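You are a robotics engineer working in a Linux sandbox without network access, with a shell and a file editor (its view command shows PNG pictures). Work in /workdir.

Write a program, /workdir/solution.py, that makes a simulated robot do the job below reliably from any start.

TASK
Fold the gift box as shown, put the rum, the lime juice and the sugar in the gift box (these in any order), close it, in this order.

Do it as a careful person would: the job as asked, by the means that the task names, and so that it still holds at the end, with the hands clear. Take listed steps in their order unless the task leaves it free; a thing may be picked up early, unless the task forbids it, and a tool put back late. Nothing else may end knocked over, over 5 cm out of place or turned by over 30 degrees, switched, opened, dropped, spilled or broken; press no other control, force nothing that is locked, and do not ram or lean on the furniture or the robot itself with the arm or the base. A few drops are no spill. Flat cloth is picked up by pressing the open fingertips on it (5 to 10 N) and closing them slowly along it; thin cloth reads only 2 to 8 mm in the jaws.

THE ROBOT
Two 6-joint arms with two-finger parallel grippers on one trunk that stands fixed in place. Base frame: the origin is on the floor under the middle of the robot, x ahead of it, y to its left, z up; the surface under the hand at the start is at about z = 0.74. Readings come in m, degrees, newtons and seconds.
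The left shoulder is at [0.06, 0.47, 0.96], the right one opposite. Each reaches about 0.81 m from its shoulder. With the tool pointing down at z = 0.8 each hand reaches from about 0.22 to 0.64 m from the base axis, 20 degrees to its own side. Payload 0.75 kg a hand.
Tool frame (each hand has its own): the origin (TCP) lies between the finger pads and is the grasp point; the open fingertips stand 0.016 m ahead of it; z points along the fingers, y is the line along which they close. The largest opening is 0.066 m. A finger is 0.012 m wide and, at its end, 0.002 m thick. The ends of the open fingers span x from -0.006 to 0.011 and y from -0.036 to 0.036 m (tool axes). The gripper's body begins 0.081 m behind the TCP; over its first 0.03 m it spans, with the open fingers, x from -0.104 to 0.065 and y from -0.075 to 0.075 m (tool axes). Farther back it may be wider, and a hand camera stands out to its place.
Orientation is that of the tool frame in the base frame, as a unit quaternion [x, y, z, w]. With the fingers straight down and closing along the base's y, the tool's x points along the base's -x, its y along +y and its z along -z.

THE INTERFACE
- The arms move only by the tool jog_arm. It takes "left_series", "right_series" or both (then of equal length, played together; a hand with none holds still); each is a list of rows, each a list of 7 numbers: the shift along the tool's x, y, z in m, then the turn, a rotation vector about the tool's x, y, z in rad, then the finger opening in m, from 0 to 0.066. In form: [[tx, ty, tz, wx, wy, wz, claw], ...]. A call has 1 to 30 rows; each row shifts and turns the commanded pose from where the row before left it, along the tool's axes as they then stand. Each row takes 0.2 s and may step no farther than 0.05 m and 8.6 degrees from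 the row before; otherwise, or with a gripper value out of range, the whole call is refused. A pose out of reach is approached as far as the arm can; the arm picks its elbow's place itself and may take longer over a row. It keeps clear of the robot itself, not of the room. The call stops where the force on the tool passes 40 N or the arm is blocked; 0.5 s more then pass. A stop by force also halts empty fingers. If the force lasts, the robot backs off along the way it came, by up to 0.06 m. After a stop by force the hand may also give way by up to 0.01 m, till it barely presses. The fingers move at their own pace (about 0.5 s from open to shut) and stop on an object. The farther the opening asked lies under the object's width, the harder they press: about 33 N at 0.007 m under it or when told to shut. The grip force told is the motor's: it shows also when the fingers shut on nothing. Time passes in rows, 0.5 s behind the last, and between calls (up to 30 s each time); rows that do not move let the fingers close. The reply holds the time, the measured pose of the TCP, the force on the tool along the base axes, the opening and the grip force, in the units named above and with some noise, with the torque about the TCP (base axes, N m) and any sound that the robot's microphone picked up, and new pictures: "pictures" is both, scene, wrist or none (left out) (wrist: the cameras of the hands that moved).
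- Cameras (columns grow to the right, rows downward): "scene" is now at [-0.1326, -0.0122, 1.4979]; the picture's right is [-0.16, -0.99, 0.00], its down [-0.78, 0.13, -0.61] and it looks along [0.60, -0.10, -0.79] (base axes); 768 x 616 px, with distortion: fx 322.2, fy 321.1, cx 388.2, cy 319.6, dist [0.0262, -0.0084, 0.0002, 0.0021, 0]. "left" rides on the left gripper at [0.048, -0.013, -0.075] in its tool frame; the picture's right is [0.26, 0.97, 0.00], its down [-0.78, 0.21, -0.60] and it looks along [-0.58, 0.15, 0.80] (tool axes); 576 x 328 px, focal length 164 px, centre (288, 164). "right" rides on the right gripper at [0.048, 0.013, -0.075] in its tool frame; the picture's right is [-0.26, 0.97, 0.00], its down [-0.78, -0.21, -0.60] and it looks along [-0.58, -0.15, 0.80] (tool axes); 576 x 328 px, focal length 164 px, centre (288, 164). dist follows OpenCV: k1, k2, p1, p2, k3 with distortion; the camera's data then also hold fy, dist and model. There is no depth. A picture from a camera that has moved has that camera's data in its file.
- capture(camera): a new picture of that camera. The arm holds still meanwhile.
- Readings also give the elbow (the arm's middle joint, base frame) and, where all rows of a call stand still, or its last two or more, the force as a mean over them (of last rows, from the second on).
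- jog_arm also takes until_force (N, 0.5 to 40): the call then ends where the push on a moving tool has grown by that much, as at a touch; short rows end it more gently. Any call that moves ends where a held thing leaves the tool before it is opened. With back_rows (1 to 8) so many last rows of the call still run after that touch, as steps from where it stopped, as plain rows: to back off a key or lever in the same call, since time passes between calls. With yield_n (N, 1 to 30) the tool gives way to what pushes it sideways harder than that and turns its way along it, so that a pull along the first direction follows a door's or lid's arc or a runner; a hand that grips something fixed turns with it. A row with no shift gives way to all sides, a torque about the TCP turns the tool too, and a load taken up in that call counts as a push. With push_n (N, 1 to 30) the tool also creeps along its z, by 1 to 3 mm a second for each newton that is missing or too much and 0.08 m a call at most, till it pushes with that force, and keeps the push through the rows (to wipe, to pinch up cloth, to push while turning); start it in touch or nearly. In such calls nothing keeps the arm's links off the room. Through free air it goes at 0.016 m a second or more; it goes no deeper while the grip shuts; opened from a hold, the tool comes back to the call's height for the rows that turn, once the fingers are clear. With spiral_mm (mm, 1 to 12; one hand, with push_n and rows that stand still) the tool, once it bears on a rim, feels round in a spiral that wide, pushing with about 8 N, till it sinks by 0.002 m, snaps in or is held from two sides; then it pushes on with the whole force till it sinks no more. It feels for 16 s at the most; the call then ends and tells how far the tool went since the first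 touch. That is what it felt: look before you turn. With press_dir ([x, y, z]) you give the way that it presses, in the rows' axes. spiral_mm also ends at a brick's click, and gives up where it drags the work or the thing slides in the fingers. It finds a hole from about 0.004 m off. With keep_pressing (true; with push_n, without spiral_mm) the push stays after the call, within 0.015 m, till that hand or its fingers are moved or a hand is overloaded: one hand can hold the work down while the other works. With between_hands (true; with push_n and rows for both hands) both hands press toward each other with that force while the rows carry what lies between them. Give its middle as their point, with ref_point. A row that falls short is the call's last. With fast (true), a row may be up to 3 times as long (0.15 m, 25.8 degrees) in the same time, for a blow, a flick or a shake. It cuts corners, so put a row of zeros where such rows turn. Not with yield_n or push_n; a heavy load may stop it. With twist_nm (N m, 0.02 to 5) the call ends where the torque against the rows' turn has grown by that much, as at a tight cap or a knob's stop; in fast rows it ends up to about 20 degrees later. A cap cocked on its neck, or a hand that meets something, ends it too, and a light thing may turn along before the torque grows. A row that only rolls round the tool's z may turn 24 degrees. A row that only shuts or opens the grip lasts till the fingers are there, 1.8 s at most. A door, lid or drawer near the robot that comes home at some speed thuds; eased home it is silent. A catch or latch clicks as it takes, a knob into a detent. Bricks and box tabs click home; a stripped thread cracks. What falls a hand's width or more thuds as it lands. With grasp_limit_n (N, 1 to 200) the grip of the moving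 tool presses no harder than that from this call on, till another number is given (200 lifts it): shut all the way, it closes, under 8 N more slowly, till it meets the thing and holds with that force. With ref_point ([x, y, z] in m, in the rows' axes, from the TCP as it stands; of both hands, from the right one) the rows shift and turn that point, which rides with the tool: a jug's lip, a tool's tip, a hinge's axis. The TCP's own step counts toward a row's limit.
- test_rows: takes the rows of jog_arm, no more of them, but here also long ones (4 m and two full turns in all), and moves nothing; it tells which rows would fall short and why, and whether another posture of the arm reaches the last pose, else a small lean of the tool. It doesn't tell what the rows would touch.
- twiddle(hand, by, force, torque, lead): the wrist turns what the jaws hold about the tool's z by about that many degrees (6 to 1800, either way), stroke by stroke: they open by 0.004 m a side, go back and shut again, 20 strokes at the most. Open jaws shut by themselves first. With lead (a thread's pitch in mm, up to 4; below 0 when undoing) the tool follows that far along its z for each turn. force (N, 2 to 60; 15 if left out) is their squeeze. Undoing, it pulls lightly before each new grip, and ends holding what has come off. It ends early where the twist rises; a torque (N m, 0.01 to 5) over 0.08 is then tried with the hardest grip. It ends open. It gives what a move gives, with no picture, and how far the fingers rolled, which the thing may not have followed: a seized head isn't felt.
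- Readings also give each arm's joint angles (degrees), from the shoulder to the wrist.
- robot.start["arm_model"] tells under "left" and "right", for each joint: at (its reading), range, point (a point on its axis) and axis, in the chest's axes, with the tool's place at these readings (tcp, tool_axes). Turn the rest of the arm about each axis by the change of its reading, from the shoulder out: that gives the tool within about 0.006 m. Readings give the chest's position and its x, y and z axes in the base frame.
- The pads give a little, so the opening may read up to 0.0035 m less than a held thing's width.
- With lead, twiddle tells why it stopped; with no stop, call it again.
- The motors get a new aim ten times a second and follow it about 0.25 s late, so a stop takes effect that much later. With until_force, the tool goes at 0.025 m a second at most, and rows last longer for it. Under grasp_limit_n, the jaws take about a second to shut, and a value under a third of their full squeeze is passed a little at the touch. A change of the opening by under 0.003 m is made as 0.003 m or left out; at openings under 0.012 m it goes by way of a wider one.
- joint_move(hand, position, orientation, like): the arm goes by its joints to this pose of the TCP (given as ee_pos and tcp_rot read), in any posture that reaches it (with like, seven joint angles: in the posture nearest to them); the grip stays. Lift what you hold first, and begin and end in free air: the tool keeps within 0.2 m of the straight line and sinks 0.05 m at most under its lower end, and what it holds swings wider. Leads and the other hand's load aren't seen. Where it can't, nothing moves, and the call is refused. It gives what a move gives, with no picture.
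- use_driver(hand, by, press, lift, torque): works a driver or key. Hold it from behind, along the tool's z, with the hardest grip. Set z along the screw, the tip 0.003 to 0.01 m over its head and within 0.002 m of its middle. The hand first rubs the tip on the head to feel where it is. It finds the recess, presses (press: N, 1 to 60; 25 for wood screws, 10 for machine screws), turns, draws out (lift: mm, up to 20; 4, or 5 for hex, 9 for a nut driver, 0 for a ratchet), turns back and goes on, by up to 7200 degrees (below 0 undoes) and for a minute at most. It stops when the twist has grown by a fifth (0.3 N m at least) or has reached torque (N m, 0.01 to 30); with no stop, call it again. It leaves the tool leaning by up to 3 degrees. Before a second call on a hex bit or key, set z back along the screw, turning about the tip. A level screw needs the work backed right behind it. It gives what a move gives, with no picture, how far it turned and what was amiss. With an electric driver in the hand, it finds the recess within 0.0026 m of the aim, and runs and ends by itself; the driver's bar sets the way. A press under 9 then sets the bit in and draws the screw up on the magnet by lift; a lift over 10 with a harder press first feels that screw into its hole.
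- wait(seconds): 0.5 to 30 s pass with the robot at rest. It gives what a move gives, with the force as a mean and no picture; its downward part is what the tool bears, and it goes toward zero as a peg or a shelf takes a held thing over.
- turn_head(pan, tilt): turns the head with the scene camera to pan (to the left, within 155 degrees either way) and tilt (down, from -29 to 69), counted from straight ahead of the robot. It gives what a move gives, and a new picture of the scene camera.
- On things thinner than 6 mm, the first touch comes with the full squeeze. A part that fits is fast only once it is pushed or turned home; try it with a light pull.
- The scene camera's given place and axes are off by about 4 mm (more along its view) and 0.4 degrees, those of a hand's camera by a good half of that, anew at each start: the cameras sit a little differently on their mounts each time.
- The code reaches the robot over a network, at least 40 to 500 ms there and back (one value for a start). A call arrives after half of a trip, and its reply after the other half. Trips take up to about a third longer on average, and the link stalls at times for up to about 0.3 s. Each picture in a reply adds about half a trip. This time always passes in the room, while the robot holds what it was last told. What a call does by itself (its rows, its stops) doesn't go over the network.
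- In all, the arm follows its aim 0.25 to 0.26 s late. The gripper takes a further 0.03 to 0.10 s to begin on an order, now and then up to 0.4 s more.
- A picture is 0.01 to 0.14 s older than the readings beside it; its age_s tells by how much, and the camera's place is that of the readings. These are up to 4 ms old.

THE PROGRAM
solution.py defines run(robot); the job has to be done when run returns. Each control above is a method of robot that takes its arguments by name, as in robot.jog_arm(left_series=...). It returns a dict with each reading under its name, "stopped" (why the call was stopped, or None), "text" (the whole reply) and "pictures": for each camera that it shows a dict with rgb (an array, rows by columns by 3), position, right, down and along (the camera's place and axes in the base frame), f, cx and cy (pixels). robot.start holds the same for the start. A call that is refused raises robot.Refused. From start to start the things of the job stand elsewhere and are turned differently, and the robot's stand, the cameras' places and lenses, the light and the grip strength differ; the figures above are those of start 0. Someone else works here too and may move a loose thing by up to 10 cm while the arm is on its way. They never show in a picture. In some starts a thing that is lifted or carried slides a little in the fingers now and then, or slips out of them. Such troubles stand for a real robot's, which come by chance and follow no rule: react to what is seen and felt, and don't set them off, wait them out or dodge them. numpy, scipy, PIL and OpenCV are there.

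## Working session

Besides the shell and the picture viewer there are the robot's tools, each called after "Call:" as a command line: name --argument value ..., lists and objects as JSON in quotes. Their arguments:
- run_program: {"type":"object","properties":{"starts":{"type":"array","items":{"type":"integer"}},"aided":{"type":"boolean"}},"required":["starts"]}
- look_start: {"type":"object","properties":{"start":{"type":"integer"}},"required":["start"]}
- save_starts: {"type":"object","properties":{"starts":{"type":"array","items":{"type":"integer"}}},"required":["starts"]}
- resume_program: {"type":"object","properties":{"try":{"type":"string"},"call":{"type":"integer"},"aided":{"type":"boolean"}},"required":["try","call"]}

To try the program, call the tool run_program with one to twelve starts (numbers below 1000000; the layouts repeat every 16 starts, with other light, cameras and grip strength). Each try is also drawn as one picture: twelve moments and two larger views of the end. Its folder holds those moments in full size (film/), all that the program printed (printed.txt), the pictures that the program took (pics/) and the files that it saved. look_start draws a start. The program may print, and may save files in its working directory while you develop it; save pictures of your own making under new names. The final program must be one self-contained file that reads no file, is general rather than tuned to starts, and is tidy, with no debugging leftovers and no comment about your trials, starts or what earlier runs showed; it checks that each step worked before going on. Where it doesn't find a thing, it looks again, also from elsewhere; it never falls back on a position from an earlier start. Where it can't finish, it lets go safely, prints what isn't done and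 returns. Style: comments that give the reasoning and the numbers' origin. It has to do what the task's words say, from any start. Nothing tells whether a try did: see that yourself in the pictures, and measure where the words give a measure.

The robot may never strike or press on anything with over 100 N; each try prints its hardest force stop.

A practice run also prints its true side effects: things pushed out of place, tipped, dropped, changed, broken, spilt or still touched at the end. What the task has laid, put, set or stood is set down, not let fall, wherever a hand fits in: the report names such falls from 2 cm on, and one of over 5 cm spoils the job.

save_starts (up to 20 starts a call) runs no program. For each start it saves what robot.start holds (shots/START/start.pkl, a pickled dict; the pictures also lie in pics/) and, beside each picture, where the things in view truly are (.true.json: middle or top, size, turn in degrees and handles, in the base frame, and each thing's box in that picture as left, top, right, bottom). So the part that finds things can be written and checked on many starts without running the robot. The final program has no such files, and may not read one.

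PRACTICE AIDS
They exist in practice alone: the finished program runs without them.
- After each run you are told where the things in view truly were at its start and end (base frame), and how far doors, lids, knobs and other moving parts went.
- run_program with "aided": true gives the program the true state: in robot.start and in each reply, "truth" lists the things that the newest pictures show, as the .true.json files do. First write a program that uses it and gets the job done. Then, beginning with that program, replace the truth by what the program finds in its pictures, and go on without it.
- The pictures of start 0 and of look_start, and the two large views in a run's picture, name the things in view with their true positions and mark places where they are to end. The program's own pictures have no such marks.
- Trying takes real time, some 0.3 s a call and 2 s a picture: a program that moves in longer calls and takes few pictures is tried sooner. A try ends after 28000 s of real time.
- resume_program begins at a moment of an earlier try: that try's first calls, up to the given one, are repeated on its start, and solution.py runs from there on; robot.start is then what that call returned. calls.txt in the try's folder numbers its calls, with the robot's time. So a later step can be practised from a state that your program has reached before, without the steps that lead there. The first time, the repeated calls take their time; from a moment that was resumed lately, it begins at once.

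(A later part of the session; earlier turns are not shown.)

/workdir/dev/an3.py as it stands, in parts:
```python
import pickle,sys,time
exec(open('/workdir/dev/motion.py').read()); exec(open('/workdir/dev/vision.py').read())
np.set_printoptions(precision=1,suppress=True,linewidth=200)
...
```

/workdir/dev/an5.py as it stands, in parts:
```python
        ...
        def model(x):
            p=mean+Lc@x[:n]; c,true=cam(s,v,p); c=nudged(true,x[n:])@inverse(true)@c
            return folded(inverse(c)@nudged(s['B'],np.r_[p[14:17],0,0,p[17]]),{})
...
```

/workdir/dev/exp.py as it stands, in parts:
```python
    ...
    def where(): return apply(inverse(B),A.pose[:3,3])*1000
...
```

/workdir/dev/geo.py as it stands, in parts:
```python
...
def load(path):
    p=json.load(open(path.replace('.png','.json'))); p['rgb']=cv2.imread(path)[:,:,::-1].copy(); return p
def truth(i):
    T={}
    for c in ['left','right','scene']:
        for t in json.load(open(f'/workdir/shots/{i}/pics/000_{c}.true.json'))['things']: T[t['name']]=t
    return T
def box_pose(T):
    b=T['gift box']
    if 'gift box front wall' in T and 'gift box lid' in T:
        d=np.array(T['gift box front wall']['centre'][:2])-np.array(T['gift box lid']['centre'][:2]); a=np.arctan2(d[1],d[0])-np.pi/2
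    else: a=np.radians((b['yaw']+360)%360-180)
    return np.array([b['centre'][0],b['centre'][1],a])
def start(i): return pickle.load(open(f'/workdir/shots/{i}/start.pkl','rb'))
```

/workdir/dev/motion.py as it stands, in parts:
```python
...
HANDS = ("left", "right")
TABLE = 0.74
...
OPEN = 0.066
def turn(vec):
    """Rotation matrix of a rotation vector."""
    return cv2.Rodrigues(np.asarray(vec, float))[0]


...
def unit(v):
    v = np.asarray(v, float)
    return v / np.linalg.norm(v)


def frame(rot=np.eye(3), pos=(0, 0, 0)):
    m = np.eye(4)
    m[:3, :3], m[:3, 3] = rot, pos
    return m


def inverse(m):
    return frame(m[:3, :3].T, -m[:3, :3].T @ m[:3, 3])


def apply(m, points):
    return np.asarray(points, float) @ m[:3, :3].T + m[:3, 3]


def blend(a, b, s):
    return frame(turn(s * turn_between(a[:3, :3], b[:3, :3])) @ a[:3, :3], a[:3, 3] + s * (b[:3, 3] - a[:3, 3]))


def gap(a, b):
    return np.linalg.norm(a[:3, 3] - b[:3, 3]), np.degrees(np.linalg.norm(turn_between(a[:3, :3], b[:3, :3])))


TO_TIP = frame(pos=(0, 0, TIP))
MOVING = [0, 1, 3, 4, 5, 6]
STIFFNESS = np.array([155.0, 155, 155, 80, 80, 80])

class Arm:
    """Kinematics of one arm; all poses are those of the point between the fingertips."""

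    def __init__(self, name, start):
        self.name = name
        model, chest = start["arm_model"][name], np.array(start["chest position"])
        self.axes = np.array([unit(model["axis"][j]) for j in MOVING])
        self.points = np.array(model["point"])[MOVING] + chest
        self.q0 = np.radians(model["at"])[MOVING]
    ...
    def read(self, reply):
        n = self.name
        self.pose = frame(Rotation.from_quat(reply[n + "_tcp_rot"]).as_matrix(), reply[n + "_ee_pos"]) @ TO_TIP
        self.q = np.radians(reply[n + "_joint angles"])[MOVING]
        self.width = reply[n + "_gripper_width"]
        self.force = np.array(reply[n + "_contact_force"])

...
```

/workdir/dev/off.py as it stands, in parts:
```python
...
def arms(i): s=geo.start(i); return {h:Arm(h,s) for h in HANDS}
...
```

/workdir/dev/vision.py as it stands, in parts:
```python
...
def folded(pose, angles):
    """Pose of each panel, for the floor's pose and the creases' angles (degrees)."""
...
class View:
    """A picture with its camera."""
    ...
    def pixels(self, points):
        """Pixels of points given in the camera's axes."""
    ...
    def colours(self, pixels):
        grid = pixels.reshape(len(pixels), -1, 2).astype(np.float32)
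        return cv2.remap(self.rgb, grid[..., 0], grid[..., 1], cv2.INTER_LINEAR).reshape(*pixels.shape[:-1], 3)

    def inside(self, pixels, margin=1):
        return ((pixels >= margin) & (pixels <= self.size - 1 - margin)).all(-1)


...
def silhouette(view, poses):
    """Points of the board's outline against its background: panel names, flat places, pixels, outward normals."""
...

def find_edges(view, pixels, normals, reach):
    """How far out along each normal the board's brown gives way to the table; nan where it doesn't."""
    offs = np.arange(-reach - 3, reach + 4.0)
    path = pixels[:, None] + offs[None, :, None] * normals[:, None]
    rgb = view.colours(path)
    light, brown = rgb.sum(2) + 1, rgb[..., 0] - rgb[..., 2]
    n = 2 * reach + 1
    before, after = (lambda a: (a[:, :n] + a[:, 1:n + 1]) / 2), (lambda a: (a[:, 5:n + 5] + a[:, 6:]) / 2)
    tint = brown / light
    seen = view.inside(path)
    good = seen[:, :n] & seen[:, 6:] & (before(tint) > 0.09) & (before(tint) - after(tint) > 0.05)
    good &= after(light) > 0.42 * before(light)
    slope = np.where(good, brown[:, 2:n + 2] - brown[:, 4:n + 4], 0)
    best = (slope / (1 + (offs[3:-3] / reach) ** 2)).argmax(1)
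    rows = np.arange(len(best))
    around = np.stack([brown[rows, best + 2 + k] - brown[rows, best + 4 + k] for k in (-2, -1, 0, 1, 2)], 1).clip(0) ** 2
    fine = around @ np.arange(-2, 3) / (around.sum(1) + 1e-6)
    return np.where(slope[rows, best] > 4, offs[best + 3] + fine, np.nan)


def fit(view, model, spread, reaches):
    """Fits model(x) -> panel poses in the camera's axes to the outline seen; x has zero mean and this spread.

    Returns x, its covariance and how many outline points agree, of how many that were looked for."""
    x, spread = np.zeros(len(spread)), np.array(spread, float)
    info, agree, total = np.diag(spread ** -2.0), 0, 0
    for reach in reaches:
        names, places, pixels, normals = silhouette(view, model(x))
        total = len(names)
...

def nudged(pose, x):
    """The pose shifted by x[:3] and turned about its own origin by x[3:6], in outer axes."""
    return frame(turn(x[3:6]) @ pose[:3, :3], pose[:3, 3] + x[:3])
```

View /tmp/a.png

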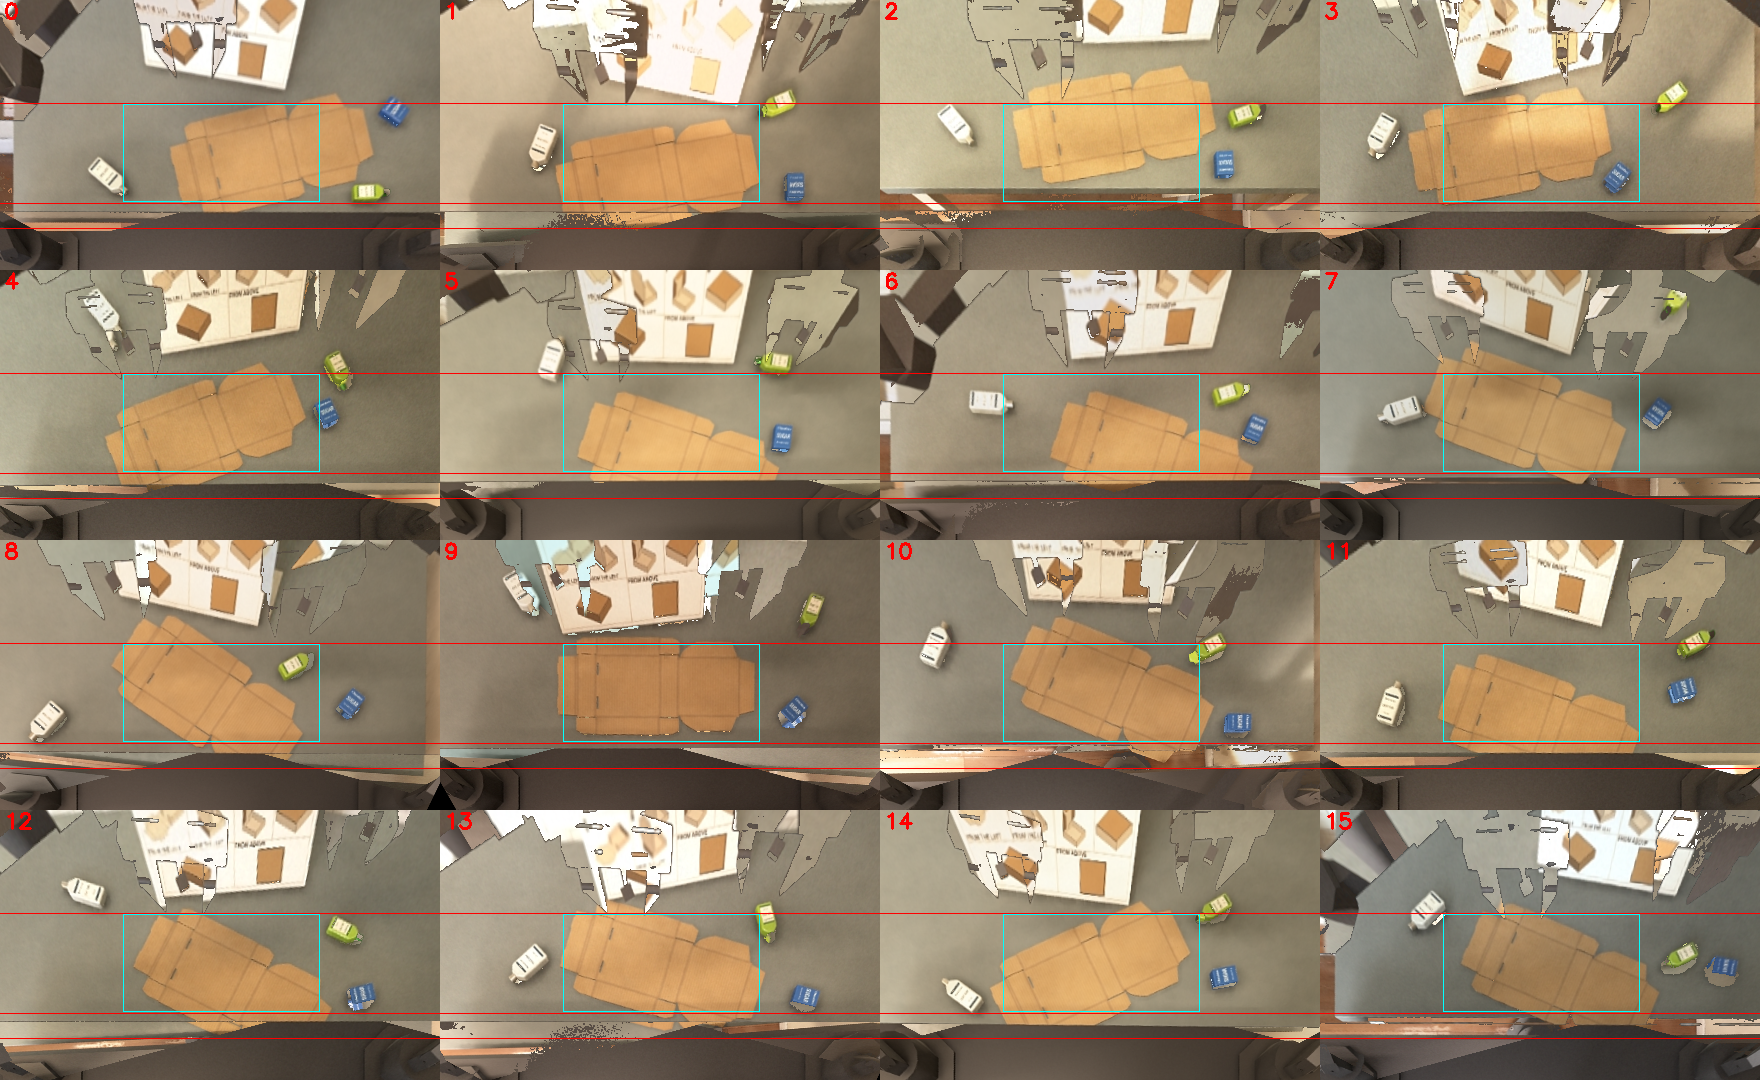

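```bash
cd /workdir && cat > dev/an6.py <<'EOF'
exec(open('/workdir/dev/an3.py').read().split("if __name__")[0])
sys.path.insert(0,'/workdir/dev'); import geo
res=[]
for i in range(16):
    x,y,a=geo.box_pose(geo.truth(i)); B=frame(turn([0,0,a]),[x,y,TABLE]); st=geo.start(i); line=''
    for h in ('scene','left','right'):
        v=View(st['pictures'][h]); model=lambda x: folded(inverse(nudged(v.pose,x))@B,{})
        xx,cov,ag,t=fit(v,model,[.008]*3+[.01 if h=='scene' else .06]*3,[30,30,20,12,6,3,3])
        n,pl,px,nr=silhouette(v,model(xx)); ci=v.colours(px-3*nr); co=v.colours(px+3*nr); ok=(ci.sum(1)>250)&(co.sum(1)>200)
        line+=' | %s %3d/%3d in %s out %s'%(h[0],ag,ok.sum(),np.median(ci[ok],0).astype(int),np.median(co[ok],0).astype(int))
    print(i,line)
s=[s for s in pickle.load(open('/workdir/runs/036_start5/survey.pkl','rb')) if s['h']=='right']
for k in (1,9):
    v=View(s[k]['pic']); print(v.rgb[60:140:16,100:500:80].astype(int).reshape(5,-1))
cv2.imwrite('/tmp/a.png',np.hstack([s[k]['pic']['rgb'][::-1,::-1,::-1] for k in (1,2,9)]))
EOF
python3 dev/an6.py | head -16
```

```text
0  | s 327/329 in [201 152  99] out [139 129 109] | l 141/140 in [200 143  89] out [144 125 103] | r 143/158 in [220 177 119] out [176 158 136]
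1  | s 252/245 in [207 149  91] out [155 133 103] | l 178/187 in [213 162 101] out [155 143 116] | r 144/163 in [186 140  87] out [137 128 106]
2  | s 343/342 in [235 189 117] out [177 164 130] | l 260/273 in [246 200 126] out [193 178 142] | r 238/236 in [229 179 110] out [178 160 127]
3  | s 346/350 in [200 150  93] out [137 125 103] | l 179/193 in [206 156  98] out [144 133 110] | r 185/192 in [191 140  87] out [139 123  99]
4  | s 288/296 in [192 145  90] out [134 125 101] | l 191/206 in [195 150  95] out [141 132 108] | r 176/192 in [254 200 128] out [204 181 146]
5  | s 209/214 in [222 173 110] out [162 148 120] | l 154/160 in [205 161 103] out [149 138 114] | r 117/150 in [253 220 151] out [208 191 157]
6  | s 211/215 in [203 152  96] out [148 132 108] | l 191/183 in [213 166 106] out [160 143 118] | r  70/126 in [212 204 151] out [180 177 154]
7  | s 338/320 in [182 145  95] out [127 122 104] | l 194/198 in [205 159 106] out [148 138 118] | r 215/239 in [225 192 136] out [181 170 147]
8  | s 293/300 in [200 150  96] out [140 127 106] | l 217/223 in [213 170 114] out [153 147 127] | r 157/159 in [192 155 102] out [146 136 114]
9  | s 345/352 in [174 123  77] out [115 101  82] | l 165/162 in [169 146 101] out [117 121 107] | r 230/243 in [241 188 126] out [182 165 142]
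10  | s 335/315 in [190 142  91] out [129 119 101] | l 241/244 in [230 182 118] out [179 162 136] | r 235/268 in [203 154  99] out [151 134 110]
11  | s 243/246 in [194 146  89] out [138 129 103] | l 195/199 in [195 149  93] out [142 132 107] | r 127/147 in [249 192 116] out [189 166 128]
12  | s 258/254 in [191 142  89] out [134 124 102] | l 231/229 in [211 162 102] out [152 141 116] | r 143/148 in [249 190 126] out [177 160 139]
13  | s 304/312 in [207 155 101] out [142 130 110] | l 263/259 in [225 168 110] out [158 142 121] | r 209/220 in [225 177 115] out [173 157 131]
14  | s 281/284 in [212 163 104] out [147 136 113] | l  45/113 in [216 163 104] out [216 164 105] | r 139/159 in [219 190 135] out [181 168 142]
15  | s 282/272 in [157 124  85] out [108 106  96] | l 230/241 in [208 162 110] out [146 140 122] | r  39/161 in [199 146  97] out [144 127 105]
```

View /tmp/a.png

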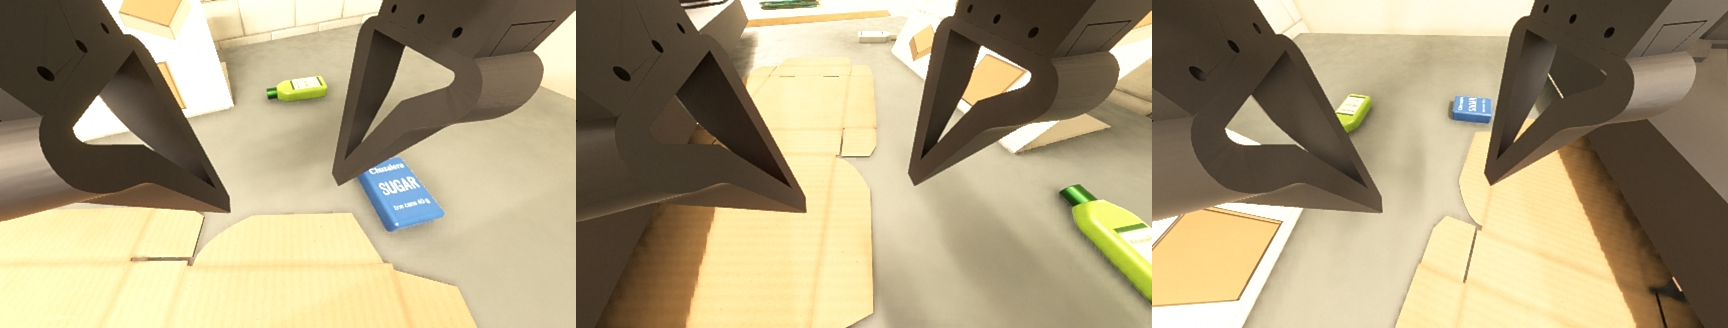

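```bash
cd /workdir && python3 - <<'EOF'
s=open('dev/vision.py').read()
a=s.index("def find_edges"); b=s.index("def fit(")
s=s[:a]+'''POWER, STEP, DARK = 0.7, 0.025, 0.4


def find_edges(view, pixels, normals, reach):
    """How far out along each normal the board's brown gives way to the table; nan where it doesn't."""
    offs = np.arange(-reach - 4, reach + 5.0)
    path = pixels[:, None] + offs[None, :, None] * normals[:, None]
    rgb = view.colours(path)
    light, brown = rgb.sum(2) + 1, rgb[..., 0] - rgb[..., 2]
    n = 2 * reach + 1
    before, after = (lambda a: (a[:, :n] + a[:, 1:n + 1]) / 2), (lambda a: (a[:, 7:n + 7] + a[:, 8:]) / 2)
    tint = brown / light
    seen = view.inside(path)
    good = seen[:, :n] & seen[:, 8:] & (before(tint) > 0.06) & (before(tint) - after(tint) > STEP)
    good &= (after(light) > DARK * before(light)) & (before(brown) > after(brown) + 12)
    value = brown / (light / 450) ** POWER
    slope = np.where(good, value[:, 3:n + 3] - value[:, 5:n + 5], 0)
    best = (slope / (1 + (offs[4:-4] / reach) ** 2)).argmax(1)
    rows = np.arange(len(best))
    around = np.stack([value[rows, best + 3 + k] - value[rows, best + 5 + k] for k in (-2, -1, 0, 1, 2)], 1).clip(0) ** 2
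    fine = around @ np.arange(-2, 3) / (around.sum(1) + 1e-6)
    return np.where(slope[rows, best] > 3, offs[best + 4] + fine, np.nan)


'''+s[b:]
open('dev/vision.py','w').write(s)
EOF
cat > dev/an6.py <<'EOF'
exec(open('/workdir/dev/an3.py').read().split("if __name__")[0])
sys.path.insert(0,'/workdir/dev'); import geo
items=[]
for i in range(16):
    x,y,a=geo.box_pose(geo.truth(i)); B=frame(turn([0,0,a]),[x,y,TABLE]); st=geo.start(i)
    for h in ('scene','left','right'): items.append((f'{i}{h[0]}',View(st['pictures'][h]),B,h=='scene'))
for r in ('036_start0','036_start5'):
    for k,s in enumerate(pickle.load(open(f'/workdir/runs/{r}/survey.pkl','rb'))): items.append((f'{r[-1]}_{k}',View(s['pic']),s['B'],False))
for POWER,STEP,DARK in ((0,.025,.4),(.5,.025,.4),(1,.025,.4),(.7,.015,.4),(.7,.025,.3),(.7,.04,.4)):
    tot=[];bad=[];bias=[[],[]]
    for name,v,B,sc in items:
        model=lambda x: folded(inverse(nudged(v.pose,x))@B,{})
        xx,cov,ag,t=fit(v,model,[.008]*3+[.01 if sc else .06]*3,[30,30,20,12,6,3,3])
        n,pl,px,nr=silhouette(v,model(xx))
        if len(n)<30: continue
        ci=v.colours(px-3*nr); co=v.colours(px+3*nr); ok=(ci.sum(1)>250)&(co.sum(1)>200)
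        o=find_edges(v,px,nr,3); tot.append(((np.abs(o)<.7).sum(),ag,ok.sum()))
        if not sc: bias[0]+=list(o[pl[:,2]==0]); bias[1]+=list(o[pl[:,2]>0])
        if ag<0.6*ok.sum(): bad.append(name)
    print(POWER,STEP,DARK,np.sum(tot,0),'bias %.2f %.2f'%tuple(np.nanmean(b) for b in bias),bad)
EOF
python3 dev/an6.py
```

```text
0 0.025 0.4 [14765 15882 17103] bias 0.10 -0.05 ['14l', '15r', '0_0', '5_12', '5_14']
0.5 0.025 0.4 [14824 15867 17082] bias 0.21 -0.03 ['14l', '15r', '0_0', '5_12', '5_14']
1 0.025 0.4 [14534 15663 17020] bias 0.26 -0.02 ['14l', '15r', '0_0', '5_12', '5_14', '5_21']
0.7 0.015 0.4 [14823 15866 17068] bias 0.25 -0.02 ['14l', '15r', '0_0', '5_12', '5_14']
0.7 0.025 0.3 [14773 15819 17059] bias 0.27 -0.03 ['14l', '15r', '0_0', '5_12', '5_14', '5_21']
0.7 0.04 0.4 [14539 15563 17060] bias 0.24 -0.03 ['14l', '15r', '0_0', '5_12', '5_13', '5_14', '5_18', '5_20', '5_21']
```

```bash
cd /workdir && cp dev/motion.py dev/motion_old.py && python3 - <<'EOF'
s=open('dev/motion.py').read()
s=s[:s.index('class Arm:')]+'''class Stop(Exception):
    """A step can't go on as planned."""


class Arm:
    """Kinematics of one arm; all poses are those of the point between the fingertips."""

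    def __init__(self, name, start):
        self.name = name
        model, chest = start["arm_model"][name], np.array(start["chest position"])
        self.axes = np.array([unit(model["axis"][j]) for j in MOVING])
        self.points = np.array(model["point"])[MOVING] + chest
        self.q0 = np.radians(model["at"])[MOVING]
        self.limits = np.radians(model["range"])[MOVING]
        u, _, vt = np.linalg.svd(np.array(model["tool_axes"]).T)
        self.home = frame(u @ vt, np.array(model["tcp"]) + chest) @ TO_TIP
        self.error = np.zeros(6)
        self.friction = np.radians([[0, -0.4, 0, 0, -0.2, 0], [0.2, 1.15, 0.58, 0.25, 0.35, 0.25]]).T.copy()
        self.doubt = np.tile(np.diag(np.radians([0.5, 0.15]) ** 2), (6, 1, 1))
        self.read(start)
        self.resync()
        self.opening = float(np.clip(self.width, 0, OPEN))

    def read(self, reply):
        n = self.name
        self.reading = frame(Rotation.from_quat(reply[n + "_tcp_rot"]).as_matrix(), reply[n + "_ee_pos"]) @ TO_TIP
        self.q = self.solve(self.reading, np.radians(reply[n + "_joint angles"])[MOVING])[0]
        self.width = reply[n + "_gripper_width"]
        self.force = np.array(reply[n + "_contact_force"])

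    def resync(self):
        """The robot now commands the pose that it measures."""
        self.command, self.goal = self.reading.copy(), self.q.copy()
        self.slack, self.load, self.travel = np.zeros((3, 6))

    @property
    def pose(self):
        return self.forward(self.q + self.error)[0]

    @property
    def aim(self):
        return self.forward(self.goal + self.error)[0]

    def forward(self, q):
        rot, pos, axes, points = np.eye(3), np.zeros(3), [], []
        for axis, point, angle in zip(self.axes, self.points, q - self.q0):
            axes.append(rot @ axis)
            points.append(rot @ point + pos)
            step = turn(axis * angle)
            pos = pos + rot @ (point - step @ point)
            rot = rot @ step
        pose, axes, points = frame(rot, pos) @ self.home, np.array(axes), np.array(points)
        return pose, np.vstack([np.cross(axes, pose[:3, 3] - points).T, axes.T]), points

    def solve(self, pose, q, rounds=40):
        for _ in range(rounds):
            now, jac, _ = self.forward(q)
            miss = np.r_[pose[:3, 3] - now[:3, 3], cv2.Rodrigues(pose[:3, :3] @ now[:3, :3].T)[0].ravel()]
            if np.abs(miss).max() < 2e-5:
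                break
            step = np.linalg.solve(jac.T @ jac + 1e-5 * np.eye(6), jac.T @ miss)
            q = np.clip(q + step * min(1, 0.3 / np.abs(step).max()), *self.limits.T)
        return q, np.abs(miss).max()

    def posture(self, pose):
        """True joint angles for a pose, with the elbow up and the wrist bent down; None if out of reach."""
        for roll in (0, 2, -2):
            q, miss = self.solve(pose, np.array([0.7, 0.5, 1.7, 0, 0.9, roll]))
            if miss < 1e-3 and q[4] > 0 and abs(q[3]) < 2.3:
                return q
        return None

    def follow(self, poses, q):
        """True joint angles along these poses, going on from q."""
        path = []
        for pose in poses:
            q, miss = self.solve(pose, q)
            if miss > 2e-3:
                raise Stop(f"the {self.name} hand can't reach {pose[:3, 3].round(3)}")
            path.append(q)
        return path

    def lead(self, path, forces):
        """Commands that make the joints follow this path and the tips push with these forces."""
        commands = []
        for q, force in zip(path, forces):
            step, load = q - self.error - self.goal, self.forward(q)[1][:3].T @ force / STIFFNESS
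            self.slack = np.clip(self.slack + 12 * step + 3 * (load - self.load), -self.friction[:, 1], self.friction[:, 1])
            self.travel = np.where(step * self.travel >= 0, self.travel, 0) + step
            self.goal, self.load = q - self.error, load
            commands.append(self.forward(self.goal + self.friction[:, 0] + self.slack + load)[0])
        return commands

    def learn(self, moved):
        """After a move through free air, what each joint lags is its friction plus its unbalanced weight."""
        lag = self.solve(self.command, self.q)[0] - self.q
        for j in range(6):
            self.doubt[j] += np.diag(np.radians([0.3, 0.03]) ** 2) * min(1.0, moved / 0.15)
            if abs(self.travel[j]) < np.radians(1.0) or (j in (3, 5) and abs(self.q[4]) < 0.25):
                continue
            seen = np.array([1.0, np.sign(self.travel[j])])
            gain = self.doubt[j] @ seen / (seen @ self.doubt[j] @ seen + np.radians(0.13) ** 2)
            self.friction[j] += gain * (lag[j] - seen @ self.friction[j])
            self.doubt[j] -= np.outer(gain, seen @ self.doubt[j])
        self.friction[:, 1] = np.maximum(self.friction[:, 1], np.radians(0.05))

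    def rows(self, commands):
        rows, last = [], self.command @ inverse(TO_TIP)
        for command in commands:
            now = command @ inverse(TO_TIP)
            step = inverse(last) @ now
            rows.append([*map(float, step[:3, 3]), *map(float, Rotation.from_matrix(step[:3, :3]).as_rotvec()), self.opening])
            last = now
        return rows


def sample(start, waypoints, step, step_deg=6.0):
    poses = []
    for end in waypoints:
        dist, angle = gap(start, end)
        n = max(1, int(np.ceil(max(dist / step, angle / step_deg) - 1e-6)))
        poses += [blend(start, end, (i + 1) / n) for i in range(n)]
        start = end
    return poses


class Body:
    def __init__(self, robot):
        self.robot = robot
        self.arms = {h: Arm(h, robot.start) for h in HANDS}

    def take(self, reply):
        self.reply = reply
        for arm in self.arms.values():
            arm.read(reply)
        if reply["stopped"]:
            for arm in self.arms.values():
                arm.resync()
            raise Stop(reply["stopped"])
        for key in reply:
            if "out of reach" in key:
                print(reply[key])
            if "sound" in key and reply[key]:
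                print(key, reply[key])

    def play(self, hand, commands, **options):
        arm = self.arms[hand]
        commands = sample(arm.command, commands, 0.04, 8.0)
        for i in range(0, len(commands), 30):
            rows = arm.rows(commands[i:i + 30])
            arm.command = commands[i:i + 30][-1]
            self.take(self.robot.jog_arm(**{hand + "_series": rows}, **options))

    def move(self, hand, waypoints, step=0.02, opening=None, push=None, **options):
        """Along straight lines; push is a force (base axes) or a function of the pose that gives one."""
        arm = self.arms[hand]
        poses = sample(arm.aim, waypoints, step)
        moved = gap(arm.aim, poses[-1])[0]
        if opening is not None:
            arm.opening = float(opening)
        forces = [np.zeros(3) if push is None else push(p) if callable(push) else np.array(push, float) for p in poses]
        self.play(hand, arm.lead(arm.follow(poses, arm.goal + arm.error), forces), **options)
        if push is None:
            arm.learn(moved)

    def swing(self, hand, pose, opening=None):
        """Through free air by the joints, which can't run into the wrist's singular pose or a joint's end."""
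        arm = self.arms[hand]
        start, end = arm.goal + arm.error, arm.posture(pose)
        if end is None:
            raise Stop(f"the {hand} hand can't reach {pose[:3, 3].round(3)}")
        moved = gap(arm.aim, pose)[0]
        n = int(max(moved / 0.025, np.abs(end - start).max() / 0.1)) + 2
        if opening is not None:
            arm.opening = float(opening)
        ease = np.sin(np.linspace(0, np.pi / 2, n + 1)[1:])
        self.play(hand, arm.lead([start + s * (end - start) for s in ease], np.zeros((n, 3))))
        arm.learn(moved)

    def press(self, hand, force, rows=4, **options):
        """Lean on what the tips touch with this force (base axes), without dragging it."""
        arm = self.arms[hand]
        arm.goal = arm.q.copy()
        goal = arm.lead([arm.q + arm.error], [np.array(force, float)])[0]
        self.play(hand, [blend(arm.command, goal, (i + 1) / rows) for i in range(rows)], **options)

    def grip(self, hand, opening, rows=3, **options):
        arm = self.arms[hand]
        arm.opening = float(opening)
        self.play(hand, [arm.command] * rows, **options)
'''
open('dev/motion.py','w').write(s)
s=open('dev/vision.py').read()
s=s.replace("POWER, STEP, DARK = 0.7, 0.025, 0.4\n\n\n","").replace("> STEP","> 0.025").replace("DARK *","0.4 *").replace("    value = brown / (light / 450) ** POWER\n","").replace("value[","brown[")
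a=s.index("def fit("); b=s.index("def nudged")
s=s[:a]+'''def fit(view, model, x, reaches):
    """Fits model(x) -> panel poses in the camera's axes to the outline seen; x is counted in standard deviations.

    Returns x, its covariance and how many outline points agree, of how many that nothing dark hides."""
    info, agree, total = np.eye(len(x)), 0, 0
    for reach in reaches:
        names, places, pixels, normals = silhouette(view, model(x))
        if len(names) < 8:
            return x, np.eye(len(x)), 0, 0
        offs = find_edges(view, pixels, normals, reach)
        ok = np.isfinite(offs)
        light = np.minimum(*(view.colours(pixels + k * normals).sum(1) for k in (-3, 3)))
        total = int((ok | (light > 0.45 * np.percentile(light, 90))).sum())
        names, places, normals, goal = names[ok], places[ok], normals[ok], (pixels + offs[:, None] * normals)[ok]
        groups = {n: names == n for n in set(names)}

        def misses(x):
            poses, points = model(x), np.zeros((len(places), 3))
            for n, rows in groups.items():
                points[rows] = apply(poses[n], places[rows])
            return ((view.pixels(points) - goal) * normals).sum(1)

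        miss = misses(x)
        jac = np.stack([(misses(x + d) - miss) / 1e-3 for d in np.eye(len(x)) * 1e-3], 1)
        step = np.zeros(len(x))
        for scale in np.array([1, 0.5, 0.3, 0.2, 0.2]) * max(reach, 4):
            weight = 0.3 / (1 + ((miss + jac @ step) / scale) ** 2) ** 2 / max(1.0, scale / 2) ** 2
            info = jac.T @ (jac * weight[:, None]) + np.eye(len(x))
            step = -np.linalg.solve(info, jac.T @ (weight * miss) + x)
        x = x + step
        agree = int((np.abs(miss + jac @ step) < 1.2).sum())
    return x, np.linalg.inv(info), agree, total


'''+s[b:]+'''

JOINTS = {"left": slice(0, 6), "right": slice(12, 18)}
MOUNT = {"left": slice(6, 12), "right": slice(18, 24), "scene": slice(24, 30)}
BOX = slice(30, 34)


class Tracker:
    """Kalman filter over the joints' zero errors, the cameras' mounts and the box's place (x, y, z, yaw)."""

    def __init__(self, body):
        self.body = body
        hand = [np.radians(2.0)] * 6 + [0.002] * 3 + [np.radians(0.25)] * 3
        self.cov = np.diag(np.array(hand * 2 + [0.004] * 3 + [np.radians(0.4)] * 3 + [0.01, 0.01, 0.001, 0.05]) ** 2)
        self.state = np.zeros(34)
        self.state[BOX] = [0.4, 0, TABLE, 0]
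        self.angles, self.unsure = {}, {}

    @staticmethod
    def box_at(state):
        return frame(turn([0, 0, state[BOX][3]]), state[BOX][:3])

    @property
    def box(self):
        return self.box_at(self.state)

    def loosen(self, shift=0.004, yaw=0.02):
        self.cov[BOX, BOX] += np.diag([shift, shift, 0, yaw]) ** 2

    def camera(self, name, view, state):
        if name == "scene":
            return view.pose @ nudged(np.eye(4), state[MOUNT[name]])
        arm = self.body.arms[name]
        return arm.forward(arm.q + state[JOINTS[name]])[0] @ nudged(inverse(arm.reading) @ view.pose, state[MOUNT[name]])

    def capture(self, name):
        return View(self.body.robot.capture(camera=name)["pictures"][name])

    def look(self, name, view=None, tries=1):
        """Updates the estimate from a picture; tells whether the box was seen where it was thought to be."""
        view = view or self.capture(name)
        root, n, loose = np.linalg.cholesky(self.cov), len(self.state), list(self.unsure)
        spread = np.array([self.unsure[k] for k in loose])
        # Play in the joints makes each picture's camera pose a little its own.
        play = np.array([0.0006] * 3 + [0.003] * 3) * (0.2 if name == "scene" else 1)

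        def angles(x):
            return {**self.angles, **{k: self.angles.get(k, 0) + d for k, d in zip(loose, x[n + 6:] * spread)}}

        def model(x):
            state = self.state + root @ x[:n]
            return folded(inverse(nudged(self.camera(name, view, state), x[n:n + 6] * play)) @ self.box_at(state), angles(x))

        size, best = n + 6 + len(loose), None
        for i in range(tries + 1):
            guess = np.random.default_rng(i).normal(size=size) * (i > 1)
            found = fit(view, model, guess, [10, 6, 3, 3] if i == 0 else [30, 30, 20, 12, 6, 3, 3])
            best = found if best is None or found[2] > best[2] else best
            if best[2] > 0.85 * best[3]:
                break
        x, cov, agree, total = best
        good = agree >= 40 and agree > 0.6 * total
        self.last = (name, agree, total, round(float(np.linalg.norm(x)), 1), good)
        self.shown = (view, model(x))
        if good:
            self.angles = angles(x)
            self.seen = dict(zip(loose, spread * np.sqrt(np.diag(cov))[n + 6:]))
            self.state, self.cov = self.state + root @ x[:n], root @ cov[:n, :n] @ root.T
            for hand, arm in self.body.arms.items():
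                arm.error = self.state[JOINTS[hand]].copy()
        return good
'''
open('dev/vision.py','w').write(s)
EOF
cat > dev/dbg.py <<'EOF'

import pickle
np.set_printoptions(precision=1,suppress=True,linewidth=200)
SHORT={'front wall':'FW','wall top':'WT','inner wall':'IW','left front ear':'fFE','right front ear':'nFE','left back ear':'fBE','right back ear':'nBE','lid flap':'FL','left side':'fS','right side':'nS','left lid wing':'fW','right lid wing':'nW','lid':'LID','back wall':'BW'}
MINE={'FW':'front wall','WT':'wall top','IW':'inner wall','fFE':'far front ear','nFE':'near front ear','fBE':'far back ear','nBE':'near back ear','FL':'flap','fS':'far side','nS':'near side','fW':'far wing','nW':'near wing','LID':'lid','BW':'back wall'}
class Spy:
    """counts calls, keeps the newest truth"""
    def __init__(s,robot,n=0): s._r=robot; s.start=robot.start; s.Refused=robot.Refused; s.n=n; s.T={}; s.fresh={}; s.note(robot.start)
    def note(s,reply):
        t=reply.get('truth') or []
        if isinstance(t,dict): t=t['things']
        if reply.get('pictures'): s.fresh={x['name']:x for x in t}; s.T.update(s.fresh)
    def __getattr__(s,k):
        f=getattr(s._r,k)
        def call(**kw):
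            s.n+=1; r=f(**kw); s.note(r); return r
        return call
def true_box(T):
    b=T['gift box']; a=np.radians((b['yaw']+360)%360-180)
    return frame(turn([0,0,a]),[b['centre'][0],b['centre'][1],TABLE])
def state(T):
    b=T.get('gift box',{})
    return 'box %s %s t%s '%(b.get('centre'),b.get('yaw'),b.get('tilt'))+' '.join('%s%.0f'%(s,T['gift box '+n]['now']) for n,s in SHORT.items() if 'gift box '+n in T and abs(T['gift box '+n]['now'])>0.5)
def truth_angles(T): return {MINE[s]:T['gift box '+n]['now'] for n,s in SHORT.items() if 'gift box '+n in T}
def snap(b,tag='',cam='scene'):
    b.robot.capture(camera=cam); print(tag,'#%d'%b.robot.n,state(b.robot.fresh))
def overlay(view,poses):
    im=view.rgb.clip(0,255).astype(np.uint8).copy()
    n,pl,px,nr=silhouette(view,poses); o=find_edges(view,px,nr,3) if len(px) else []
    for p,k in zip(px,o): cv2.circle(im,tuple((p+.5).astype(int)),1,(0,0,255) if abs(k)<1.2 else (255,0,0),-1)
    return im
def checkpoint(name,job):
    r=job.body.robot; job.body.robot=None; rep=job.body.reply; job.body.reply=None; job.eye.shown=None
    def dump(o): return {k:v for k,v in o.__dict__.items() if k not in ('body','eye','arms','robot')}
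    pickle.dump(dict(n=r.n,T=r.T,job=dump(job),eye=dump(job.eye),body=dump(job.body),arms={h:dump(a) for h,a in job.body.arms.items()}),open('ck_%s.pkl'%name,'wb'))
    job.body.robot=r; job.body.reply=rep; print('CHECKPOINT',name,r.n)
def restore(robot,blob):
    import base64,zlib
    d=pickle.loads(zlib.decompress(base64.b64decode(blob)))
    def make(c,v): o=c.__new__(c); o.__dict__.update(v); return o
    body=make(Body,d['body']); body.arms={h:make(Arm,v) for h,v in d['arms'].items()}; body.robot=Spy(robot,d['n']); body.robot.T={**d['T'],**body.robot.T}
    eye=make(Tracker,d['eye']); eye.body=body; job=make(Job,d['job']); job.body=body; job.eye=eye; job.arms=body.arms
    return job
EOF
cat > dev/mk.sh <<'EOF'
# usage: mk.sh [run checkpoint]
cd /workdir; cat dev/motion.py dev/vision.py dev/job.py dev/dbg.py dev/run.py > solution.py
python3 - "$@" <<'PY'
import sys,glob,base64,zlib,pickle,ast
blob=None
if len(sys.argv)>2:
    f=glob.glob('/workdir/runs/%s*/ck_%s.pkl'%(sys.argv[1],sys.argv[2]))[0]; raw=open(f,'rb').read(); blob=base64.b64encode(zlib.compress(raw)).decode(); print(f,'call',pickle.loads(raw)['n'])
open('/workdir/solution.py','a').write('\nBLOB=%r\n'%blob); ast.parse(open('/workdir/solution.py').read())
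PY
EOF
cat > dev/job.py <<'EOF'


U, V, UP = np.eye(3)


def tool(lean_u, lean_v, az):
    """Orientation with the wrist leaning by these degrees toward +u and +v; the fingers close toward azimuth az."""
    z = -unit([np.tan(np.radians(lean_u)), np.tan(np.radians(lean_v)), 1])
    y = np.array([np.cos(np.radians(az)), np.sin(np.radians(az)), 0])
    y = unit(y - z * (y @ z))
    return np.c_[np.cross(y, z), y, z]


def spin(axis, degrees):
    return turn(np.asarray(axis, float) * np.radians(degrees))


class Job:
    def __init__(self, robot):
        self.body = Body(robot)
        self.arms = self.body.arms
        self.eye = Tracker(self.body)

    def at(self, place, rot):
        """Pose for a place (mm) and an orientation in the box's axes."""
        return self.eye.box @ frame(rot, np.array(place, float) / 1000)

    def where(self, hand):
        return apply(inverse(self.eye.box), self.arms[hand].pose[:3, 3]) * 1000

    def force(self, force):
        return self.eye.box[:3, :3] @ np.asarray(force, float)

    def rise(self, hand, height):
        pose = self.arms[hand].aim
        if pose[2, 3] < TABLE + height / 1000:
            self.body.move(hand, [frame(pose[:3, :3], [*pose[:2, 3], TABLE + height / 1000])], 0.015)

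    def park(self, hand):
        s = 1 if hand == "left" else -1
        self.rise(hand, 110)
        self.body.swing(hand, frame(tool(0, 0, 90), [0.33, s * 0.42, TABLE + 0.22]))

    def calibrate(self, hand):
        s = 1 if hand == "left" else -1
        for x, y, z, lean_u, lean_v, az in ((300, 130, 150, 15, 0, 50), (340, 220, 120, 0, 0, 0), (350, 100, 110, 0, 30, 0),
                                            (400, 130, 110, -25, 10, 80), (430, 180, 100, 0, 10, 20), (330, 40, 100, -10, 35, -20)):
            self.body.swing(hand, frame(tool(lean_u, s * lean_v, 90 + s * (az - 90)), [x / 1000, s * y / 1000, TABLE + z / 1000]))
            self.eye.look(hand, tries=6)
            print(self.eye.last, end=" ")
        print(np.degrees(self.arms[hand].error))
        self.park(hand)
EOF
cat > dev/run.py <<'EOF'
def run(robot):
    j=Job(Spy(robot)); b=j.body; B=true_box(b.robot.T); j.eye.state[BOX]=[*B[:3,3],np.arctan2(B[1,0],B[0,0])]
    j.park('left'); j.eye.look('scene'); print(j.eye.last)
    j.calibrate('left'); j.calibrate('right'); j.eye.look('scene'); print(j.eye.last,j.eye.state[BOX]*[1000,1000,1000,57.3],np.sqrt(np.diag(j.eye.cov)[BOX])*[1000,1000,1000,57.3])
    checkpoint('cal',j)
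EOF
sh dev/mk.sh
```

```text
(no output)
```

Call:
run_program --starts '[9]' --aided true

```text
start 9: the program ran to its end; ended at 66 s after 31 calls; force stops 0; side effects: none; picture: runs/037_start9/film.png
truly, at the start (base frame, m): gift box middle [0.406, 0.096, 0.741], turned 180.0 degrees; rum middle [0.667, 0.404, 0.751], turned 123.0 degrees; gift box inside top [0.405, 0.094, 0.743], turned 180.0 degrees; lime juice middle [0.609, -0.444, 0.75], turned 69.0 degrees; sugar middle [0.325, -0.393, 0.751], turned -136.0 degrees; gift box front wall middle [0.406, 0.219, 0.741], turned to -0.0 degrees (shut 90.0, open 0.0); gift box wall top middle [0.407, 0.249, 0.741], turned to -0.0 degrees (shut 90.0, open 0.0); gift box right front ear middle [0.288, 0.219, 0.741], turned to -0.0 degrees (shut 90.0, open 0.0); gift box inner wall middle [0.407, 0.278, 0.741], turned to -0.0 degrees (shut 90.0, open 0.0); gift box right side middle [0.287, 0.097, 0.741], turned to 0.0 degrees (shut 90.0, open 0.0); gift box left front ear middle [0.524, 0.217, 0.741], turned to -0.0 degrees (shut 90.0, open 0.0); gift box right lid wing middle [0.296, -0.148, 0.741], turned to 0.0 degrees (shut 90.0, open 0.0); gift box left side middle [0.524, 0.095, 0.741], turned to 0.0 degrees (shut 90.0, open 0.0); gift box lid middle [0.404, -0.145, 0.741], turned to 0.0 degrees (shut 90.0, open 0.0); gift box right back ear middle [0.287, -0.026, 0.741], turned to 0.0 degrees (shut 90.0, open 0.0); gift box back wall middle [0.405, -0.027, 0.741], turned to -0.0 degrees (shut 90.0, open 0.0)
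truly, at the end (base frame, m): gift box middle [0.406, 0.096, 0.741], turned 180.0 degrees; rum middle [0.667, 0.404, 0.751], turned 123.0 degrees; gift box inside top [0.405, 0.094, 0.743], turned 180.0 degrees; lime juice middle [0.609, -0.444, 0.75], turned 69.0 degrees; sugar middle [0.325, -0.393, 0.751], turned -136.0 degrees; gift box inner wall middle [0.407, 0.278, 0.741], turned to -0.0 degrees (shut 90.0, open 0.0); gift box lid flap middle [0.403, -0.259, 0.741], turned to 0.0 degrees (shut 90.0, open 0.0); gift box wall top middle [0.407, 0.249, 0.741], turned to -0.0 degrees (shut 90.0, open 0.0); gift box right front ear middle [0.288, 0.219, 0.741], turned to -0.0 degrees (shut 90.0, open 0.0); gift box front wall middle [0.406, 0.219, 0.741], turned to -0.0 degrees (shut 90.0, open 0.0); gift box right lid wing middle [0.296, -0.148, 0.741], turned to 0.0 degrees (shut 90.0, open 0.0); gift box left front ear middle [0.524, 0.217, 0.741], turned to -0.0 degrees (shut 90.0, open 0.0); gift box lid middle [0.404, -0.145, 0.741], turned to 0.0 degrees (shut 90.0, open 0.0); gift box right side middle [0.287, 0.097, 0.741], turned to 0.0 degrees (shut 90.0, open 0.0); gift box left lid wing middle [0.511, -0.15, 0.741], turned to 0.0 degrees (shut 90.0, open 0.0); gift box left side middle [0.524, 0.095, 0.741], turned to 0.0 degrees (shut 90.0, open 0.0)
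truly, parts that move: gift box front wall turns from 90 (shut) to 0 (open) degrees: -0 at the start, -0 to -0 on the way, -0 at the end; gift box wall top turns from 90 (shut) to 0 (open) degrees: -0 at the start, -0 to -0 on the way, -0 at the end; gift box right front ear turns from 90 (shut) to 0 (open) degrees: -0 at the start, -0 to -0 on the way, -0 at the end; gift box inner wall turns from 90 (shut) to 0 (open) degrees: -0 at the start, -0 to -0 on the way, -0 at the end; gift box right side turns from 90 (shut) to 0 (open) degrees: 0 at the start, 0 to 0 on the way, 0 at the end; gift box left front ear turns from 90 (shut) to 0 (open) degrees: -0 at the start, -0 to -0 on the way, -0 at the end; gift box right lid wing turns from 90 (shut) to 0 (open) degrees: 0 at the start, 0 to 0 on the way, 0 at the end; gift box left side turns from 90 (shut) to 0 (open) degrees: 0 at the start, 0 to 0 on the way, 0 at the end
('scene', 345, 352, 1.7, True)
('left', 210, 254, 1.8, True) ('left', 269, 297, 1.0, True) ('left', 189, 196, 1.9, True) ('left', 124, 164, 0.9, True) ('left', 183, 223, 1.2, True) ('left', 177, 193, 1.3, True) [-1.2  0.6 -0.8 -0.2  1.6  1.1]
('right', 207, 272, 2.1, True) ('right', 281, 318, 0.8, True) ('right', 225, 236, 1.2, True) ('right', 125, 145, 1.1, True) ('right', 194, 219, 2.1, True) ('right', 193, 215, 0.9, True) [ 0.1  0.5 -0.4 -1.1 -0.9 -3.7]
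('scene', 343, 352, 0.8, True) [409.8  97.7 739.7  -0.2] [1.8 2.1 0.9 0.2]
CHECKPOINT cal 31
```

```bash
cd /workdir && cat >> dev/job.py <<'EOF'

    def settle(self, hand, pose, within=0.0012):
        """Corrects for where the joints' friction left the hand."""
        arm = self.arms[hand]
        self.body.move(hand, [pose], 0.008)
        for _ in range(2):
            miss = pose[:3, 3] - arm.pose[:3, 3]
            if np.linalg.norm(miss[:2]) < within:
                break
            self.body.move(hand, [frame(pos=miss * [0.8, 0.8, 0]) @ arm.aim] * 2)

    def pinch(self, hand, crease, out, width, side, N=12, down=12, inside=10, lam=-4, psi=3, past=0.0, upto=45, step=3, name=None, z=0):
        arm, body = self.arms[hand], self.body
        crease, out = np.array(crease, float), np.array(out, float)
        across, x = np.cross(UP, out), np.cross(side * out, -UP)
        base = spin(UP, psi * side * np.sign(lam) * -1) @ spin(side * out, -lam) @ np.c_[x, side * out, -UP]
        opening = min(66, width + inside + 3)
        level = np.degrees(np.arcsin(3 / opening))
        middle = crease + out * (width + 2.5 - opening / 2)
        rot = lambda tilt: spin(across, tilt) @ base
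        foot = 1.5 + 6 * abs(np.sin(np.radians(lam)))
        if gap(arm.aim, self.at(middle + 30 * UP, rot(level)))[0] > 0.05:
            self.rise(hand, 80)
            body.swing(hand, self.at(middle + 80 * UP, rot(level + 1)), opening / 1000)
        body.move(hand, [self.at(middle + 30 * UP, rot(level + 1))], 0.012, opening / 1000, grasp_limit_n=200)
        self.eye.loosen()
        self.eye.look(hand)
        self.settle(hand, self.at(middle + 9 * UP, rot(level + 1)))
        body.move(hand, [frame(pos=[0, 0, TABLE + foot / 1000 - arm.aim[2, 3]]) @ arm.aim], 0.003, push=-3 * UP)
        def tilt(): return -np.degrees(np.arcsin(arm.pose[2, 1] * side))
        print(self.eye.last, 'touch', self.where(hand) - middle, '%.1f' % (tilt() - level), end=' ')
        here = self.where(hand)
        body.move(hand, [self.at([*here[:2], foot], rot(level - past))] * 3, push=-down * UP)
        print('set', self.where(hand) - middle, '%.1f' % (tilt() - level), arm.force, end=' ')
        body.grip(hand, 0, 8, grasp_limit_n=N)
        print('shut', self.where(hand) - middle, '%.1f' % (tilt() - level), '%.1f' % (arm.width * 1000), arm.force)
        half, held, log = arm.width * 500, arm.width, []
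        pivot = self.where(hand) - half * out
        try:
            for t in np.arange(step, upto + 1, step):
                r = np.radians(t)
                goal = self.at(pivot + half * (out * np.cos(r) + UP * np.sin(r)), rot(level - past - t))
                body.move(hand, [blend(arm.aim, goal, 0.5), goal], push=-down * UP)
                w = self.where(hand) - pivot
                log.append('%.0f:%.1f,%.1f' % (level - tilt(), arm.width * 1000, w @ across))
                if arm.width < held - 0.008:
                    break
        except Stop as e:
            log.append(str(e)[20:60])
        print('  ', *log)
        snap(body, '   held', hand)
        body.grip(hand, OPEN, grasp_limit_n=200)
        self.rise(hand, 60)
EOF
cat > dev/run.py <<'EOF'
def run(robot):
    j=restore(robot,BLOB); b=j.body
    for kw in (dict(N=12,down=12,lam=12,psi=3),dict(N=12,down=12,lam=0.1,psi=0),dict(N=12,down=12,lam=-10,psi=3),dict(N=17,down=15,lam=-4,psi=3),dict(N=22,down=17,lam=-4,psi=3)):
        print(kw)
        try: j.pinch('left',[-91.5,20,0],-U,53.2,-1,**kw)
        except Stop as e: print(e); j.rise('left',60)
    snap(b)
EOF
sh dev/mk.sh 037 cal; python3 - <<'EOF'
exec(open('/workdir/dev/motion.py').read()); exec(open('/workdir/dev/job.py').read())
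np.set_printoptions(precision=2,suppress=True)
for side in (1,-1):
  for lam in (10,-10):
    out=-U; psi=10; x=np.cross(side*out,-UP)
    R=spin(UP, psi * side * np.sign(lam) * -1) @ spin(side * out, -lam) @ np.c_[x, side * out, -UP]
    c=np.sign(lam)*R[:,0]; print(side,lam,'corner height',c[2],'corner outward',c@out)
EOF
```

```text
/workdir/runs/037_start9/ck_cal.pkl call 31
1 10 corner height -0.17364817766693033 corner outward 0.17101007166283433
1 -10 corner height -0.17364817766693033 corner outward 0.17101007166283433
-1 10 corner height -0.17364817766693033 corner outward 0.17101007166283433
-1 -10 corner height -0.17364817766693033 corner outward 0.17101007166283433
```

```bash
cd /workdir && sed -i 's/psi \* side \* np.sign(lam) \* -1/psi * side * np.sign(lam)/' dev/job.py && sh dev/mk.sh 037 cal
```

```text
/workdir/runs/037_start9/ck_cal.pkl call 31
```

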